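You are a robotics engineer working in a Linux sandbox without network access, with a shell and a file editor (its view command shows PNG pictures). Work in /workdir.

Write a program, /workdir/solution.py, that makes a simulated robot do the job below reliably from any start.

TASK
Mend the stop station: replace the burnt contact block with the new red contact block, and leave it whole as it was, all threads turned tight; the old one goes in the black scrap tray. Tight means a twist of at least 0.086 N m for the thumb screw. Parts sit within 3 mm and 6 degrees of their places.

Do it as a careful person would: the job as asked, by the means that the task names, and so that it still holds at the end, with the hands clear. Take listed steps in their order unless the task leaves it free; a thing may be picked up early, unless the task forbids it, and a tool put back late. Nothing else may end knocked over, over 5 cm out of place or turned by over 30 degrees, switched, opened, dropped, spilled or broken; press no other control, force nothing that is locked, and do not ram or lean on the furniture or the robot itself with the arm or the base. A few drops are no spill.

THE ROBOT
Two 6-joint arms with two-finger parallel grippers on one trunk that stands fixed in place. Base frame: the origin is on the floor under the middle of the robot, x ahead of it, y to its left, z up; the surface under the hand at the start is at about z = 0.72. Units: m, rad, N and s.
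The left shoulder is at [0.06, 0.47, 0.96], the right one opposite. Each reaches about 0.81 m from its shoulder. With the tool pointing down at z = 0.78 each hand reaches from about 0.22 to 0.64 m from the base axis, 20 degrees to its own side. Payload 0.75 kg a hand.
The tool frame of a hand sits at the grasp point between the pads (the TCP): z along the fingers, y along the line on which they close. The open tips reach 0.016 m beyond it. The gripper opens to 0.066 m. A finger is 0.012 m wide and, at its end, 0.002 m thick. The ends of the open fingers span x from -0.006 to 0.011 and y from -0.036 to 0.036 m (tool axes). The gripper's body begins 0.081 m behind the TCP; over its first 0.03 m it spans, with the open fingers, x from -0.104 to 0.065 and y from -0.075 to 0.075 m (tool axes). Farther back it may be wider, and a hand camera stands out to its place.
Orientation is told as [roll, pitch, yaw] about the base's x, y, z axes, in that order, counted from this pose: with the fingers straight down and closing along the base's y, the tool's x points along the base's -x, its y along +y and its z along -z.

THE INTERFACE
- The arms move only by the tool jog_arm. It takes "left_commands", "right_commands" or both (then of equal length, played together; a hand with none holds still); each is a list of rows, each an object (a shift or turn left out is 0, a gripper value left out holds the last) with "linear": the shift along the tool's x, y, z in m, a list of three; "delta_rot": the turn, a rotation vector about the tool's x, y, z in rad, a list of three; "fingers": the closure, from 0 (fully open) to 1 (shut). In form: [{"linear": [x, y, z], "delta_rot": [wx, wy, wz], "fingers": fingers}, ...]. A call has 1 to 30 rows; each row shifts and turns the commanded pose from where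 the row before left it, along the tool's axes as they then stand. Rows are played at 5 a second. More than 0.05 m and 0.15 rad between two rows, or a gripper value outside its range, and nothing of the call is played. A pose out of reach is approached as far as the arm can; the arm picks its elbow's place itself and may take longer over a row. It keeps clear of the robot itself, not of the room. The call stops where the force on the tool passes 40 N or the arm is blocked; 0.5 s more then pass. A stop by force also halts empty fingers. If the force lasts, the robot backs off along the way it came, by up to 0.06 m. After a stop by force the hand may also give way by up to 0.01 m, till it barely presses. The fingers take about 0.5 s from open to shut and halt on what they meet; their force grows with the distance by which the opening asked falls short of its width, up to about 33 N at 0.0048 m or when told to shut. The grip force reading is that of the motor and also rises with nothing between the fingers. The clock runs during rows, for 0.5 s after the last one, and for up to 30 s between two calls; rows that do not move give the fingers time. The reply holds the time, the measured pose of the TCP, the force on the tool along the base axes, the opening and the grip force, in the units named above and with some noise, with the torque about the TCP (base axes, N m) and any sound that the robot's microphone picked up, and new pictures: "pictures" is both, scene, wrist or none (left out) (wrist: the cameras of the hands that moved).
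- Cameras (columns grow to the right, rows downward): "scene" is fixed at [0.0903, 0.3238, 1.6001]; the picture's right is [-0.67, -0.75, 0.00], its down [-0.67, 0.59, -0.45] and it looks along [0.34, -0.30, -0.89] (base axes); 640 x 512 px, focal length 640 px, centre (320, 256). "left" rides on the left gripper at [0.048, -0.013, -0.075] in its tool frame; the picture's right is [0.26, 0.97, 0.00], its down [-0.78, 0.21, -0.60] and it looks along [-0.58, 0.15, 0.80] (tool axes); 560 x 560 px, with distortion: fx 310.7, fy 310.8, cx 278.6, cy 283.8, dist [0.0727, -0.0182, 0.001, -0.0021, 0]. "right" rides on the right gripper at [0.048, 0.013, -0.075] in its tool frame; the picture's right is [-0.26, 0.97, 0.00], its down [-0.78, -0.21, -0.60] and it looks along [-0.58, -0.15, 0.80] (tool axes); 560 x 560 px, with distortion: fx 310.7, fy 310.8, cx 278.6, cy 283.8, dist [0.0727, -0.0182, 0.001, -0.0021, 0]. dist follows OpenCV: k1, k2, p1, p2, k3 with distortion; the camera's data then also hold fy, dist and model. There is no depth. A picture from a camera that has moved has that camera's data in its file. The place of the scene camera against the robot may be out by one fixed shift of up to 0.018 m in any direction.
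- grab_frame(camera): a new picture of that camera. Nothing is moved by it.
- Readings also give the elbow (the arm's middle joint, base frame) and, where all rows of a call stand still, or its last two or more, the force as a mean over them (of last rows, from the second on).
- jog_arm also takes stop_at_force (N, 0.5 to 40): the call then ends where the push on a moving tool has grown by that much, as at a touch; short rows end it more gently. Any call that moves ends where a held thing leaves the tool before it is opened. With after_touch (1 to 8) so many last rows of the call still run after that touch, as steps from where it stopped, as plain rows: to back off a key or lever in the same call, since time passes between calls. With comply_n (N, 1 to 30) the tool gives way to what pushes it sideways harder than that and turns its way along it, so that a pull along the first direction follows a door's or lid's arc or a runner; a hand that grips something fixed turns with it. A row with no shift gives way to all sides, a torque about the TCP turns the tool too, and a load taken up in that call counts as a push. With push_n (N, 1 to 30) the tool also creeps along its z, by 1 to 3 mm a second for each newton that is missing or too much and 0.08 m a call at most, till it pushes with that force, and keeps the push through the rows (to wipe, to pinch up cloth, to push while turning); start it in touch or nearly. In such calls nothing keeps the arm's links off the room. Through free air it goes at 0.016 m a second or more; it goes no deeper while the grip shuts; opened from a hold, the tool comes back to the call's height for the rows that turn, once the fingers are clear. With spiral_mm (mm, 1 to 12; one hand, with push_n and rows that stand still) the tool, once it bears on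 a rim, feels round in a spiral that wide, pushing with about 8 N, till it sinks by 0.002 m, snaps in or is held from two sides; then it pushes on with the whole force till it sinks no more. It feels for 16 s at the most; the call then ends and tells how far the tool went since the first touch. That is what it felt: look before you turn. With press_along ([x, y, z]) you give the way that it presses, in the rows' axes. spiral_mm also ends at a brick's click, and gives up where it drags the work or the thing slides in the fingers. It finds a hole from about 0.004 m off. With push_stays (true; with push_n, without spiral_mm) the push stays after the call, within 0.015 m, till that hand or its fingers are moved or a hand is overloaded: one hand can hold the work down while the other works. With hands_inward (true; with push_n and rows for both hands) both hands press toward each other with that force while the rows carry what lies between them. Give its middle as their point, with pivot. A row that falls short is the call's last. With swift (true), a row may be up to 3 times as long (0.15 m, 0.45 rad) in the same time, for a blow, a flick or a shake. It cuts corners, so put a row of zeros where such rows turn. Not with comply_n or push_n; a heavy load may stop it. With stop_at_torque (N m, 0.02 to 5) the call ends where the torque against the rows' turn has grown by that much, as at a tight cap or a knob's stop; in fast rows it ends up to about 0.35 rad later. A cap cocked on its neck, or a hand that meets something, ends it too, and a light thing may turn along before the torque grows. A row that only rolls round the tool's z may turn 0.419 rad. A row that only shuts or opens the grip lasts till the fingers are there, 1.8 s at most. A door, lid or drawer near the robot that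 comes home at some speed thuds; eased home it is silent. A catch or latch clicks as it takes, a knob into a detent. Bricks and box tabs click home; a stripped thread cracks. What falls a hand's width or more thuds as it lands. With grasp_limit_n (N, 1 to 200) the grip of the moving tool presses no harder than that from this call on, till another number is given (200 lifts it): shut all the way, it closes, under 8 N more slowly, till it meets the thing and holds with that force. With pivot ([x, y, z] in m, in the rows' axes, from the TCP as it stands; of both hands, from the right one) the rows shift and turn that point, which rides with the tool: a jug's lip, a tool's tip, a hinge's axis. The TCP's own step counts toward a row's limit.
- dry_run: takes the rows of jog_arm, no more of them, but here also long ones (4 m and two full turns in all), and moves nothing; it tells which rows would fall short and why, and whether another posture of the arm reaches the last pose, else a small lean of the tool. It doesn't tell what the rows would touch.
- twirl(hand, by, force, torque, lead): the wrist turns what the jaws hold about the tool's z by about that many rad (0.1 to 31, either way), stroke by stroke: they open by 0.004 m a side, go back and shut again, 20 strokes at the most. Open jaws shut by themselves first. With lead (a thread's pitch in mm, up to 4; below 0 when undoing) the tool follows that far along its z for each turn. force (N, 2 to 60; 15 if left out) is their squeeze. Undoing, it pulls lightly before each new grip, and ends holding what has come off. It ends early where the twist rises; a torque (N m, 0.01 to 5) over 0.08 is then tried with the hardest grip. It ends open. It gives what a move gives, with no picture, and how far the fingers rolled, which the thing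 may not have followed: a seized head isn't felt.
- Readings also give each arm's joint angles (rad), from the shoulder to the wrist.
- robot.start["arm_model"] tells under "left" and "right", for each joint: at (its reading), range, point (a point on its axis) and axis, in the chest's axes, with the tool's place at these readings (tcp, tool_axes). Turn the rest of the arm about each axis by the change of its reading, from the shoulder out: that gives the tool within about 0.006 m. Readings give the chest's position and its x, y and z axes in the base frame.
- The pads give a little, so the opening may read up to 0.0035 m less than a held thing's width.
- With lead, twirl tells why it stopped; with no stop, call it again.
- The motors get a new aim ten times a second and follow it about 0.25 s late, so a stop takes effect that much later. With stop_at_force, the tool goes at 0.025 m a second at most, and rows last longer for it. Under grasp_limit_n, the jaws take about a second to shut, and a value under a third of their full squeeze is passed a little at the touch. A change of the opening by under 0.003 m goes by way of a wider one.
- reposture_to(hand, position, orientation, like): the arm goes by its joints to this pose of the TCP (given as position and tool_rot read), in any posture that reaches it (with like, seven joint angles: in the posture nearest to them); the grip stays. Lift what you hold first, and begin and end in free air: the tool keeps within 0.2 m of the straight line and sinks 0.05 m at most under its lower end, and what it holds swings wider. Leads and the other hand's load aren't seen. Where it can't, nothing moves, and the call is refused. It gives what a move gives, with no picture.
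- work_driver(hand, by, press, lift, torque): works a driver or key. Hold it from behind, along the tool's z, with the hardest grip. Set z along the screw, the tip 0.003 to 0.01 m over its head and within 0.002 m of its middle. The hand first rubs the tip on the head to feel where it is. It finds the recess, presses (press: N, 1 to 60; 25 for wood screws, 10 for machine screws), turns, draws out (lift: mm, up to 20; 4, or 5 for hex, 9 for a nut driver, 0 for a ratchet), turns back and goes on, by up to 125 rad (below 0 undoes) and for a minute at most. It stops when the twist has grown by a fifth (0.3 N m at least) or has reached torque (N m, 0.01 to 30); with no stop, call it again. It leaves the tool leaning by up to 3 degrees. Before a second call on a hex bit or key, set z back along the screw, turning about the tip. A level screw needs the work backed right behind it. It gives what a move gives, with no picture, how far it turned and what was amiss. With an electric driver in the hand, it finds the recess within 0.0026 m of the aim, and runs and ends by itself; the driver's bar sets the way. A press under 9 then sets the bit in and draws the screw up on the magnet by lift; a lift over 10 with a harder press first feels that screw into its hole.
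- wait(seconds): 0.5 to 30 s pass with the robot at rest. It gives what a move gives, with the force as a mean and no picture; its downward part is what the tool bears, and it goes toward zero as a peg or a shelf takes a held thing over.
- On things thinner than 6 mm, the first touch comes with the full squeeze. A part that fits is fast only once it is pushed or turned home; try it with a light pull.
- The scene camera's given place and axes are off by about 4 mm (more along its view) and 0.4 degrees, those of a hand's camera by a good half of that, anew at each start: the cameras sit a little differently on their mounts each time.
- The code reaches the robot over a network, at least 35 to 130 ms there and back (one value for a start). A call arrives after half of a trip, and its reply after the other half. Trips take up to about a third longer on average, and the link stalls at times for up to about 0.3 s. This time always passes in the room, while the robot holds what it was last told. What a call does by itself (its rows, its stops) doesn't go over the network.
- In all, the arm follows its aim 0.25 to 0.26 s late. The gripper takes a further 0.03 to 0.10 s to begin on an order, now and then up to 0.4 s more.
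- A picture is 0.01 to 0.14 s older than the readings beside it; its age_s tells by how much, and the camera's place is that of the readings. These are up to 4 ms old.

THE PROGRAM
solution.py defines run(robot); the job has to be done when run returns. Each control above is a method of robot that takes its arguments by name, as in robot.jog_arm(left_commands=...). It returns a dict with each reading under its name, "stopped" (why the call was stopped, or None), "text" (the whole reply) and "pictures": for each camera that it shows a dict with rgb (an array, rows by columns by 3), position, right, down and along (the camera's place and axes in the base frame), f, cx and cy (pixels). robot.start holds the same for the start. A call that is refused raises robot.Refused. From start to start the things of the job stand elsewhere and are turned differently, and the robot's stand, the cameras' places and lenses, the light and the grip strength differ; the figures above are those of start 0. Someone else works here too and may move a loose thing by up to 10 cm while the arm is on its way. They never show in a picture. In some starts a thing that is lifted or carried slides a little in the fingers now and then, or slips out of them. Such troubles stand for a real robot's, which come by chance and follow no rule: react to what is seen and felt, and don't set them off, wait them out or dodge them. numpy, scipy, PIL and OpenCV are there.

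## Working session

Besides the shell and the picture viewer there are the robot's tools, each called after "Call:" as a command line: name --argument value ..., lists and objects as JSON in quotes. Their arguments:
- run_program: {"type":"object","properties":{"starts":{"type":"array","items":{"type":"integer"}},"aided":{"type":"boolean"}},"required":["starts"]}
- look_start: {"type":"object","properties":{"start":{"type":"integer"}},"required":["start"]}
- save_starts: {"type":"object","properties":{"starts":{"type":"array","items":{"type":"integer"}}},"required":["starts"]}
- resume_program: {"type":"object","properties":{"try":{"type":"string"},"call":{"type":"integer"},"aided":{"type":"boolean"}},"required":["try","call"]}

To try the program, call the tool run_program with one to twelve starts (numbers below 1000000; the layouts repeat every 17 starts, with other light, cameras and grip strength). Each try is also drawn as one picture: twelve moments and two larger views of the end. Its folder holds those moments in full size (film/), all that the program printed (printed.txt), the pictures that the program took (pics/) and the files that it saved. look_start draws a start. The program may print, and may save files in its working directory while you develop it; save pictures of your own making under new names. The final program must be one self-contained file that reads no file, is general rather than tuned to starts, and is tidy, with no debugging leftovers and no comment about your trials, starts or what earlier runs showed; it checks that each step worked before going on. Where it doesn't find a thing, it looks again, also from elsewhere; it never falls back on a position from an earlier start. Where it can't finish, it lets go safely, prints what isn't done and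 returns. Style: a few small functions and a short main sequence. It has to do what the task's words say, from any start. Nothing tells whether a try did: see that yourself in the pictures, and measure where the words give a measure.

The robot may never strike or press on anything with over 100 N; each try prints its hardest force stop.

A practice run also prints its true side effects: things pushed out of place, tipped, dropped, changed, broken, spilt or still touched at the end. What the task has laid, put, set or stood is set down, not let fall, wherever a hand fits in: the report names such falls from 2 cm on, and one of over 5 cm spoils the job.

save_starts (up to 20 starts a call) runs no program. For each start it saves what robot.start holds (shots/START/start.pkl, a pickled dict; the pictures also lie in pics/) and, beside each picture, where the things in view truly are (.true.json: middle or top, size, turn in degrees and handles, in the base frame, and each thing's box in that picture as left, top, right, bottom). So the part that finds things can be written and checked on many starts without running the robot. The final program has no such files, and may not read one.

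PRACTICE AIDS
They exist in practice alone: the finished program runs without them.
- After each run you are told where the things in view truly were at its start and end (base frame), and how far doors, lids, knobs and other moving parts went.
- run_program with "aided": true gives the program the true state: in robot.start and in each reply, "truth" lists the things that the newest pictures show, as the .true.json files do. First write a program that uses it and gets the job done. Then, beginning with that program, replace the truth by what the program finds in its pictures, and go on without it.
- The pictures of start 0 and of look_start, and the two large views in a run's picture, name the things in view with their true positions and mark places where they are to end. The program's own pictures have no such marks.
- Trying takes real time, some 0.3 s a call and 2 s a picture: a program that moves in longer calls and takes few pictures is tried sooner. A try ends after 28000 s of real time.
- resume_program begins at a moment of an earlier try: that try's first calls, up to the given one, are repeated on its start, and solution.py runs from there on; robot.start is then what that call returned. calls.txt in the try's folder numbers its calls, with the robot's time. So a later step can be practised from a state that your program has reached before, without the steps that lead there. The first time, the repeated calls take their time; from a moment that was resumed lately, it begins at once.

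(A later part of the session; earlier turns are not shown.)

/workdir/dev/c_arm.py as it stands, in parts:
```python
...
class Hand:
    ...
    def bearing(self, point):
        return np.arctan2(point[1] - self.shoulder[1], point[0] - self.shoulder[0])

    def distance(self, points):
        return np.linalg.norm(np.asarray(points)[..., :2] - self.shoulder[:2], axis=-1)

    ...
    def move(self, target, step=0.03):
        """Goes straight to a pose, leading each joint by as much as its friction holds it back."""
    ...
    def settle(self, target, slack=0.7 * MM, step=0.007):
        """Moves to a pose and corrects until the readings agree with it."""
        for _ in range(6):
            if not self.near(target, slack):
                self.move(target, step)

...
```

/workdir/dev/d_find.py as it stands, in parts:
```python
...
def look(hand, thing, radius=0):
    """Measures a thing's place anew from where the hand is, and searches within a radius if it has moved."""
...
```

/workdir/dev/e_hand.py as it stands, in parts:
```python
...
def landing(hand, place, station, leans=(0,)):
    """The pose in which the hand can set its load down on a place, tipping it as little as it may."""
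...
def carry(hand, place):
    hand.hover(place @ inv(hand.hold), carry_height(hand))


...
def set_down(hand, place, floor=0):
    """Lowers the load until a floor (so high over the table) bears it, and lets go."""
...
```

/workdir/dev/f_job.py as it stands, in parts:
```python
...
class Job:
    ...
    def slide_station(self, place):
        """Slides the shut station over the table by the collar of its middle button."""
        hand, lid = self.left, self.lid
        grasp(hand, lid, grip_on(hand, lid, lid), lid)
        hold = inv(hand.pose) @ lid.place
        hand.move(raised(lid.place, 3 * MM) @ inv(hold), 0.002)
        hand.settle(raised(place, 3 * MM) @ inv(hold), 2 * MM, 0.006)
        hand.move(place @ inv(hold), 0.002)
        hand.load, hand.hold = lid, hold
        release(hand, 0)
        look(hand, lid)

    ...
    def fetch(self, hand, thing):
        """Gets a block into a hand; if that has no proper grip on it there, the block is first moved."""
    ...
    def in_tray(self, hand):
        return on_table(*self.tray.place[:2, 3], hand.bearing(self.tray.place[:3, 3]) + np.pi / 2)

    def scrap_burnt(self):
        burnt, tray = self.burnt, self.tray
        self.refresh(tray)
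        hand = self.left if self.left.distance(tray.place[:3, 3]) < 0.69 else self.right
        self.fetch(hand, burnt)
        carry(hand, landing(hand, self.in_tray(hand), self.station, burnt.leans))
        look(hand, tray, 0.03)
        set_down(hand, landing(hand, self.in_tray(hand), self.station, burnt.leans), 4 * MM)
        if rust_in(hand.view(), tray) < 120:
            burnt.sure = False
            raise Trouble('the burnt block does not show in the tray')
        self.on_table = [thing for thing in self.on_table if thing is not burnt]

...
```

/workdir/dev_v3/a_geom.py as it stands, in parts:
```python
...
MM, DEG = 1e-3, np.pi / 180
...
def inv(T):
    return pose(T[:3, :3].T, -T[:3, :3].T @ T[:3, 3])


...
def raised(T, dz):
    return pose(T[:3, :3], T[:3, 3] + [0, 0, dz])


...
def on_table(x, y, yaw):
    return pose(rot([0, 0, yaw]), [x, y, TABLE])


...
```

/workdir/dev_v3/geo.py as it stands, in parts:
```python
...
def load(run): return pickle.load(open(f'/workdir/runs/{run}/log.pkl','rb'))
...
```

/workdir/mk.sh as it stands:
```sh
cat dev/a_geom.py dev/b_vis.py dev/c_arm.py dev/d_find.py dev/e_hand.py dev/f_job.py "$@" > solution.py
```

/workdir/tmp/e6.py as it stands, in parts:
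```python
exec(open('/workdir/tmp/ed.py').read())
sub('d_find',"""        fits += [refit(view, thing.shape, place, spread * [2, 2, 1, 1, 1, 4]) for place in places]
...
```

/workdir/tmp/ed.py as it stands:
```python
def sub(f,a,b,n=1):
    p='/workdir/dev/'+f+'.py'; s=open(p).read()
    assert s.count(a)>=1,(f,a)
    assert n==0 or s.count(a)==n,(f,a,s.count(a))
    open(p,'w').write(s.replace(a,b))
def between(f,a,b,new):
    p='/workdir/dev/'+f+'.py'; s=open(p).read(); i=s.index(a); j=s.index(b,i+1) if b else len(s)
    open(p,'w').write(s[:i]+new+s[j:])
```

View /workdir/runs/046_start350/film.png

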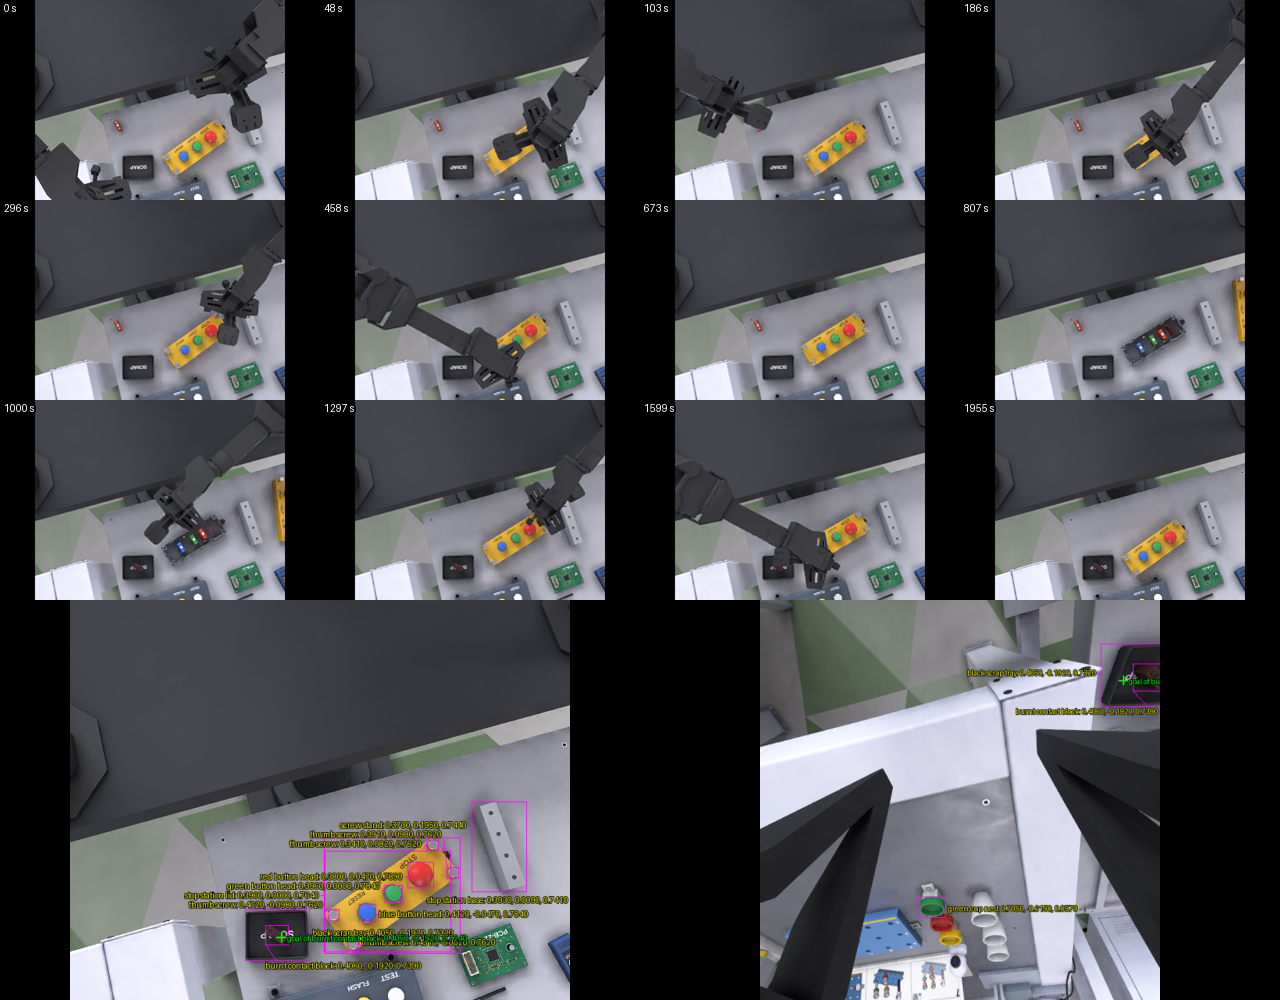

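```bash
cd /workdir; cat > tmp/e.py <<'E'
exec(open('/workdir/tmp/ed.py').read())
sub('f_job','''        hold = inv(hand.pose) @ lid.place
        hand.move(raised(lid.place, 3 * MM) @ inv(hold), 0.002)
        hand.settle(raised(place, 3 * MM) @ inv(hold), 2 * MM, 0.006)
''','''        hold, lid.sure = inv(hand.pose) @ lid.place, False
        hand.move(raised(lid.place, 3 * MM) @ inv(hold), 0.002)
        hand.settle(raised(place, 3 * MM) @ inv(hold), 4.5 * MM, 0.006)
''')
sub('f_job','''        hand = self.left if self.left.distance(tray.place[:3, 3]) < 0.69 else self.right
        self.fetch(hand, burnt)
        carry(hand, landing(hand, self.in_tray(hand), self.station, burnt.leans))
        look(hand, tray, 0.03)
        set_down(hand, landing(hand, self.in_tray(hand), self.station, burnt.leans), 4 * MM)
''','''        hand = self.left if self.left.distance(tray.place[:3, 3]) < 0.675 else self.right
        self.fetch(hand, burnt)
        carry(hand, self.in_tray(hand))
        look(hand, tray, 0.03)
        set_down(hand, self.in_tray(hand), 4 * MM)
''')
sub('f_job','''        return on_table(*self.tray.place[:2, 3], hand.bearing(self.tray.place[:3, 3]) + np.pi / 2)
''','''        middle = on_table(*self.tray.place[:2, 3], hand.bearing(self.tray.place[:3, 3]) + np.pi / 2)
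        return landing(hand, middle, self.station, (*hand.load.leans, 40))
''')
E
python3 tmp/e.py; for f in runs/0[2-4]*/log.txt; do grep -H "TROUBLE" $f | grep -v INJECTED | sed 's/runs\///; s/\/log.txt:/ /; s/| gaps.*//; s/; the commanded.*//' | cut -c1-130; done | awk '{k=$1; $2=""; if(seen[$0]++==0) print}' | tail -90
```

```text
025_start0  TROUBLE the new block is not where it was
025_start5  TROUBLE the plate met something on its way down
025_start5  TROUBLE the new block does not sit in its place
025_start5  TROUBLE the base is nowhere to be seen
026_start11  TROUBLE the left hand was stopped in row 3 (left hand): the force on the tool passed its limit at 40 N (the rea
026_start3  TROUBLE there is no free place for the station
026_start9  TROUBLE the base is not where it was
027_start129  TROUBLE the burnt block met something on its way down
027_start18  TROUBLE the plate jams on its way in
027_start36  TROUBLE the left hand was stopped in row 5 (left hand): the force on the tool passed its limit at 40 N (the rea
027_start36  TROUBLE the left hand was stopped in row 3 (left hand): the force on the tool passed its limit at 40 N (the rea
027_start36  TROUBLE the fingers missed the burnt block
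027_start36  TROUBLE the burnt block is not where it was
027_start55  TROUBLE the burnt block does not come out
027_start74  TROUBLE the lid jams on its way in
027_start74  TROUBLE the fingers lost the screw
030_start129  TROUBLE the plate jams on its way in
030_start129  TROUBLE the lid jams on its way in
030_start148  TROUBLE the left hand cannot reach [ 0.37 -0.039 0.748]
030_start148  TROUBLE the left hand cannot reach [ 0.37 -0.038 0.749]
030_start148  TROUBLE the left hand cannot reach [ 0.37 -0.038 0.748]
030_start220  TROUBLE the lid jams on its way in
030_start36  TROUBLE the left hand was stopped in row 19 (left hand): the held thing left the tool
030_start36  TROUBLE the lid is nowhere to be seen
030_start55  TROUBLE the right hand cannot reach [ 0.262 -0.075 0.845]
030_start92  TROUBLE the left hand cannot reach [0.27 0.075 0.845]
030_start92  TROUBLE the left hand cannot reach [0.27 0.075 0.818]
030_start92  TROUBLE the left hand cannot reach [0.27 0.074 0.818]
034_start36  TROUBLE the left hand was stopped in row 19 (left hand): the held thing left the tool
034_start36  TROUBLE the plate is out of reach
035_start36  TROUBLE the burnt block is not where it was
035_start36  TROUBLE the right hand was stopped in row 5 (right hand): the force on the tool passed its limit at 41 N (the r
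035_start36  TROUBLE the right hand was stopped in row 5 (right hand): the force on the tool passed its limit at 43 N (the r
035_start36  TROUBLE the right hand was stopped in row 5 (right hand): the force on the tool passed its limit at 40 N (the r
036_start36  TROUBLE the plate is nowhere to be seen
037_start243  TROUBLE the left hand cannot reach [0.273 0.076 0.768]
037_start243  TROUBLE the left hand cannot reach [0.273 0.077 0.768]
037_start243  TROUBLE the left hand cannot reach [0.274 0.077 0.768]
037_start243  TROUBLE the left hand cannot reach [0.274 0.077 0.748]
037_start243  TROUBLE the left hand cannot reach [0.273 0.078 0.787]
037_start243  TROUBLE the left hand cannot reach [0.273 0.078 0.786]
037_start243  TROUBLE the left hand cannot reach [0.273 0.079 0.786]
037_start243  TROUBLE the left hand cannot reach [0.272 0.079 0.785]
037_start243  TROUBLE the left hand cannot reach [0.272 0.079 0.786]
037_start245  TROUBLE the views of the lid do not agree
037_start248  TROUBLE the plate jams on its way in
038_start268  TROUBLE the lid is not in the hand
038_start268  TROUBLE the left hand was stopped in row 4 (left hand): the force on the tool passed its limit at 49 N (the re
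038_start268  TROUBLE the left hand was stopped in row 6 (left hand): the force on the tool passed its limit at 48 N (the re
038_start268  TROUBLE the left hand was stopped in row 4 (left hand): the force on the tool passed its limit at 50 N (the re
038_start268  TROUBLE the left hand was stopped in row 4 (left hand): the force on the tool passed its limit at 40 N (the re
038_start268  TROUBLE the left hand was stopped in row 5 (left hand): the force on the tool passed its limit at 46 N (the re
038_start268  TROUBLE the left hand was stopped in row 6 (left hand): the force on the tool passed its limit at 46 N (the re
038_start268  TROUBLE the left hand was stopped in row 6 (left hand): the force on the tool passed its limit at 40 N (the re
038_start268  TROUBLE the left hand was stopped in row 5 (left hand): the force on the tool passed its limit at 42 N (the re
038_start270  TROUBLE the plate jams on its way in
038_start270  TROUBLE the lid is not in the hand
038_start270  TROUBLE the fingers lost the screw
040_start268  TROUBLE the left hand was stopped in row 5 (left hand): the force on the tool passed its limit at 40 N (the re
040_start268  TROUBLE the left hand was stopped in row 2 (left hand): the force on the tool passed its limit at 40 N (the re
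040_start268  TROUBLE the left hand was stopped in row 3 (left hand): the force on the tool passed its limit at 40 N (the re
042_start268  TROUBLE the left hand was stopped in row 4 (left hand): the force on the tool passed its limit at 40 N (the re
042_start268  TROUBLE the left hand was stopped in row 2 (left hand): the force on the tool passed its limit at 40 N (the re
042_start268  TROUBLE the left hand was stopped in row 3 (left hand): the force on the tool passed its limit at 40 N (the re
042_start268  TROUBLE the left hand was stopped in row 12 (left hand): the force on the tool passed its limit at 40 N (the r
042_start268  TROUBLE the left hand was stopped in row 7 (left hand): the force on the tool passed its limit at 40 N (the re
043_start268  TROUBLE the left hand was stopped in row 2 (left hand): the force on the tool passed its limit at 40 N (the re
043_start268  TROUBLE the left hand was stopped in row 1 (left hand): the force on the tool passed its limit at 40 N (the re
045_start268  TROUBLE the base has come up with the lid
046_start343  TROUBLE the place for the burnt block is out of reach
046_start346  TROUBLE the place for the lid is out of reach
046_start346  TROUBLE the left hand was stopped in row 8 (left hand): the held thing left the tool
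046_start346  TROUBLE the fingers lost the screw
046_start350  TROUBLE the left hand was stopped in row 2 (left hand): the force on the tool passed its limit at 40 N (the re
046_start352  TROUBLE the plate jams on its way in
046_start353  TROUBLE the new block jams on its way in
```

```bash
cd /workdir; sed -n '75,$p' dev/b_vis.py
```

```text
}


def hull(points):
    """Indices and flat coordinates of the outline of points in a camera's frame."""
    flat = points[:, :2] / np.maximum(points[:, 2:], 0.004)
    order = cv2.convexHull(flat.astype(np.float32), returnPoints=False)[:, 0]
    return order, flat[order]


def within(polygon, points, margin):
    side = np.roll(polygon, -1, 0) - polygon
    out = side[:, ::-1] * [1, -1] / (np.linalg.norm(side, axis=1)[:, None] + 1e-12)
    return (points @ out.T < (polygon * out).sum(1) + margin).all(-1)


class View:
    """A picture with its camera's pose, and the bodies (in the camera's frame) that cover a part of it."""

    def __init__(self, picture):
        self.rgb = picture['rgb'].astype(np.float32)
        axes = np.column_stack([picture['right'], picture['down'], picture['along']])
        self.camera = pose(Rotation.from_matrix(axes).as_matrix(), picture['position'])
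        self.focal = np.array([picture['f'], picture.get('fy', picture['f'])])
        self.centre = np.array([picture['cx'], picture['cy']])
        self.dist = np.array(picture.get('dist', np.zeros(5)), float)
        self.covers, self.layers = [], {}

    def layer(self, colour):
        """How strongly each pixel has this colour."""
        if colour not in self.layers:
            gain = np.sqrt(220 / (self.rgb.max(2) + 20)) if colour in HUES else 1     # evens out light and shade
            self.layers[colour] = np.maximum({**HUES, **GREYS}[colour](*np.moveaxis(self.rgb, 2, 0)), 0) * gain
        return self.layers[colour]

    def pixels(self, local):
        """Where points in the camera's frame show."""
        x, y = np.moveaxis(local[..., :2] / np.maximum(local[..., 2:], 0.004), -1, 0)
        k1, k2, p1, p2, k3 = self.dist
        r = np.minimum(x * x + y * y, 3)
        g = 1 + r * (k1 + r * (k2 + r * k3))
        bent = [x * g + 2 * p1 * x * y + p2 * (r + 2 * x * x), y * g + 2 * p2 * x * y + p1 * (r + 2 * y * y)]
        return np.stack(bent, -1) * self.focal + self.centre

    def shows(self, local):
        """Which points in the camera's frame are in the picture and not covered."""
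        pixels, flat = self.pixels(local), local[..., :2] / np.maximum(local[..., 2:], 0.004)
        shows = (local[..., 2] > 0.02) & (pixels > 6).all(-1) & (pixels < np.array(self.rgb.shape[1::-1]) - 7).all(-1)
        for body in self.covers:
            shows &= ~within(hull(body)[1], flat, 4 / self.focal[0])
        return shows

    def sample(self, image, points):
        """An image's values at a grid of points in the room, and which of them show."""
        local = apply(inv(self.camera), points)
        return cv2.remap(image, self.pixels(local).astype(np.float32), None, cv2.INTER_LINEAR), self.shows(local)

    def normals(self, pieces):
        pixels = self.pixels(pieces)
        along = pixels[:, 1] - pixels[:, 0]
        return pixels[:, 0], along[:, ::-1] * [1, -1] / (np.linalg.norm(along, axis=1)[:, None] + 1e-12)

    def edges(self, colour, pixels, normals, reach):
        """The steps out of this colour near the pixels, along the normals, and which are clear."""
        t = np.arange(-reach - 3, reach + 3.01, 0.5)
        line = pixels[:, None] + t[:, None] * normals[:, None]
        side = (normals[:, ::-1] * [1, -1])[:, None]
        profile = sum(map_coordinates(self.layer(colour), (line + k * side).T[::-1], order=1, mode='nearest').T
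                      for k in (-1, 0, 1)) / 3
        fall = -2 * gaussian_filter1d(profile, 1.6, axis=1, order=1, mode='nearest')
        outermost = 1 / (1 + (profile / 80) ** 2) if colour in HUES else 1          # not the step from light to shade
        i, k = np.arange(len(pixels)), 6 + (fall * outermost * np.exp(-0.5 * (t / reach) ** 2))[:, 6:-6].argmax(1)
        for _ in range(3):
            k = k - 1 + np.argmax([fall[i, k - 1], fall[i, k], fall[i, k + 1]], 0)
        a, b, c = fall[i, k - 1], fall[i, k], fall[i, k + 1]
        offset = t[k] + 0.25 * np.clip((a - c) / np.minimum(a - 2 * b + c, -1e-6), -2, 2)
        return pixels + offset[:, None] * normals, b > 5


def outline(view, shape, to_camera):
    """For each coloured part, the points of its outline that show: (colour, points, pixels, normals)."""
    hulls, tops = [hull(apply(to_camera, points)) for _, points in shape], [points[:, 2].max() for _, points in shape]
    for k, (colour, points) in enumerate(shape):
        if colour is None:
            continue
        order, flat = hulls[k]
        count = np.clip(np.linalg.norm(np.roll(flat, -1, 0) - flat, axis=1) * view.focal[0] / 4, 1, 90).astype(int)
        a, b = points[np.repeat(order, count)], points[np.repeat(np.roll(order, -1), count)]
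        t = np.concatenate([(np.arange(n) + 0.5) / n for n in count])[:, None]
        pieces = np.stack([a + t * (b - a), a + (t + 0.01) * (b - a)], 1)
        local = apply(to_camera, pieces)
        shows, flat = view.shows(local[:, 0]), local[:, 0, :2] / local[:, 0, 2:]
        for j, (other, _) in enumerate(shape):
            under = shows & ((pieces[:, 0, 2] < tops[j] - MM) | (other == colour))
            if j != k and under.any():
                shows[under] = ~within(hulls[j][1], flat[under], 3 / view.focal[0])
        if shows.any():
            yield colour, pieces[shows, 0], *view.normals(local[shows])


def robust_step(misses, x, spread, scale):
    """One Gauss-Newton step on pixel misses that ignores outliers; x is held to 0 by `spread`."""
    r = misses(x)
    J = np.array([(misses(x + step) - r) / 1e-6 for step in 1e-6 * np.eye(len(x))]).T
    weight, prior = 0.25 / (scale ** 2 + r ** 2), 1 / spread ** 2
    return x - np.linalg.solve(J.T @ (J * weight[:, None]) + np.diag(prior), J.T @ (weight * r) + prior * x)


def fit(view, shape, place, spread, reach=16):
    """Fits a shape's outline to the picture, within `spread` of a place. Gives the share that matches, and the pose."""
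    x, to_camera = np.zeros(6), inv(view.camera)
    while reach > 1.9:
        found = [(points, normals, *view.edges(colour, pixels, normals, round(reach)), [len(points)] * len(points))
                 for colour, points, pixels, normals in outline(view, shape, to_camera @ nudged(place, x))]
        if sum(part[3].sum() for part in found) < 12:
            return 0, place
        points, normals, targets, clear, sizes = map(np.concatenate, zip(*found))

        def misses(x):
            return ((view.pixels(apply(to_camera @ nudged(place, x), points)) - targets) * normals).sum(1) * clear

        for _ in range(3):
            x = robust_step(misses, x, spread, max(0.5, reach / 4))
        reach *= 0.75
    slack = 0.8 + 0.15 * MM * view.focal[0] / apply(to_camera @ place, points)[:, 2]
    return np.average(clear & (abs(misses(x)) < slack), weights=sizes ** -0.5), nudged(place, x)


def refit(view, shape, place, spread):
    """Like fit, but where the match is poor it also starts from places round about."""
    best = fit(view, shape, place, spread)
    for a in np.arange(6) * np.pi / 3:
        if best[0] < 0.68:
            other = fit(view, shape, nudged(place, 6 * MM * np.r_[np.cos(a), np.sin(a), 0, 0, 0, 0]), spread)
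            best = other if other[0] > best[0] + 0.03 else best
    return best


def true_mount(view, mount, gap):
    """The share of the fingertips' outline that matches, and the camera's place on the hand that they tell."""
    pieces, x = finger_edges(gap), np.zeros(3)
    for reach in (18, 14, 12, 9, 6, 4, 3):
        pixels, normals = view.normals(apply(inv(mount), pieces - x))
        targets, clear = view.edges('dark', pixels, -normals, reach)

        def misses(x):
            return ((view.pixels(apply(inv(mount), pieces[:, 0] - x)) - targets) * normals).sum(1) * clear

        for _ in range(3):
            x = robust_step(misses, x, np.full(3, 4 * MM), reach / 6)
    return np.mean(clear & (abs(misses(x)) < 0.7)), pose(p=x) @ mount


def stamp(flat):
    """A convex figure (corners in cells) as a mask centred on the cell (0, 0)."""
    k = int(abs(flat).max()) + 4
    mask = np.zeros((2 * k + 1, 2 * k + 1), np.uint8)
    return cv2.fillConvexPoly(mask, cv2.convexHull(np.round((flat + k) * 16).astype(np.int32)), 1, shift=4)


def contrast(values, shows, flat):
    """For a convex figure (corners in cells) laid on each cell of a map: how much it stands out from its border."""
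    shift = np.round(flat.mean(0)).astype(int)
    inside = stamp(flat - shift)
    ring = cv2.dilate(inside, np.ones((5, 5), np.uint8)) - inside
    a, b, seen_a, seen_b = (cv2.filter2D(np.float32(image), -1, mask / mask.sum())
                            for image in (values * shows, shows) for mask in (inside, ring))
    score = np.tanh((a / (seen_a + 0.01) - b / (seen_b + 0.01)) / 70) * np.minimum(seen_a, seen_b)
    return np.roll(score, -shift[::-1], (0, 1))


def search(view, shape, middle, radius, turns, others=()):
    """The few level poses, round a point and beside other things, at which the shape's top faces stand out best."""
    span = max(np.linalg.norm(points[:, :2], axis=1).max() for _, points in shape)
    cell = 2 * MM if span < 0.05 else 3.5 * MM
    parts = [(colour, points) for colour, points in shape if colour and np.ptp(points[:, 0]) > 3.5 * cell]
    steps = np.arange(-radius - span - 5 * cell, radius + span + 5 * cell, cell)
    grid = np.dstack(np.meshgrid(steps, steps, [0.0])) + middle
    maps = [view.sample(view.layer(colour), grid + [0, 0, points[:, 2].max()]) for colour, points in parts]
    sight = (view.camera[:3, 3] - middle) / (view.camera[2, 3] - middle[2])
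    scores = np.zeros((len(turns), *grid.shape[:2]), np.float32)
    for score, turn in zip(scores, turns):
        for (_, points), (values, shows) in zip(parts, maps):
            flat = (points @ rot([0, 0, turn]).T + sight * (points[:, 2:].max() - points[:, 2:]))[:, :2] / cell
            score += contrast(values, shows, flat) / len(parts)
    allowed = [np.linalg.norm(grid - middle, axis=2) < radius] + [other.beside(grid) for other in others]
    best = scores.max(0) * np.all(allowed, 0)
    for _ in range(3):
        i = np.unravel_index(best.argmax(), best.shape)
        if best[i] > 0.2:
            yield pose(rot([0, 0, turns[scores[:, i[0], i[1]].argmax()]]), grid[i])
        best[np.linalg.norm(grid - grid[i], axis=2) < 0.02] = 0
```

```bash
cd /workdir; rm -rf dev_v4; cp -r dev dev_v4; sh mk.sh dev/dbg.py; python3 -c "import ast;ast.parse(open('solution.py').read())"; du -sh runs; df -h . | tail -1
```

```text
3.9G	runs
/dev/vda        252G  5.4G   76G   7% /
```

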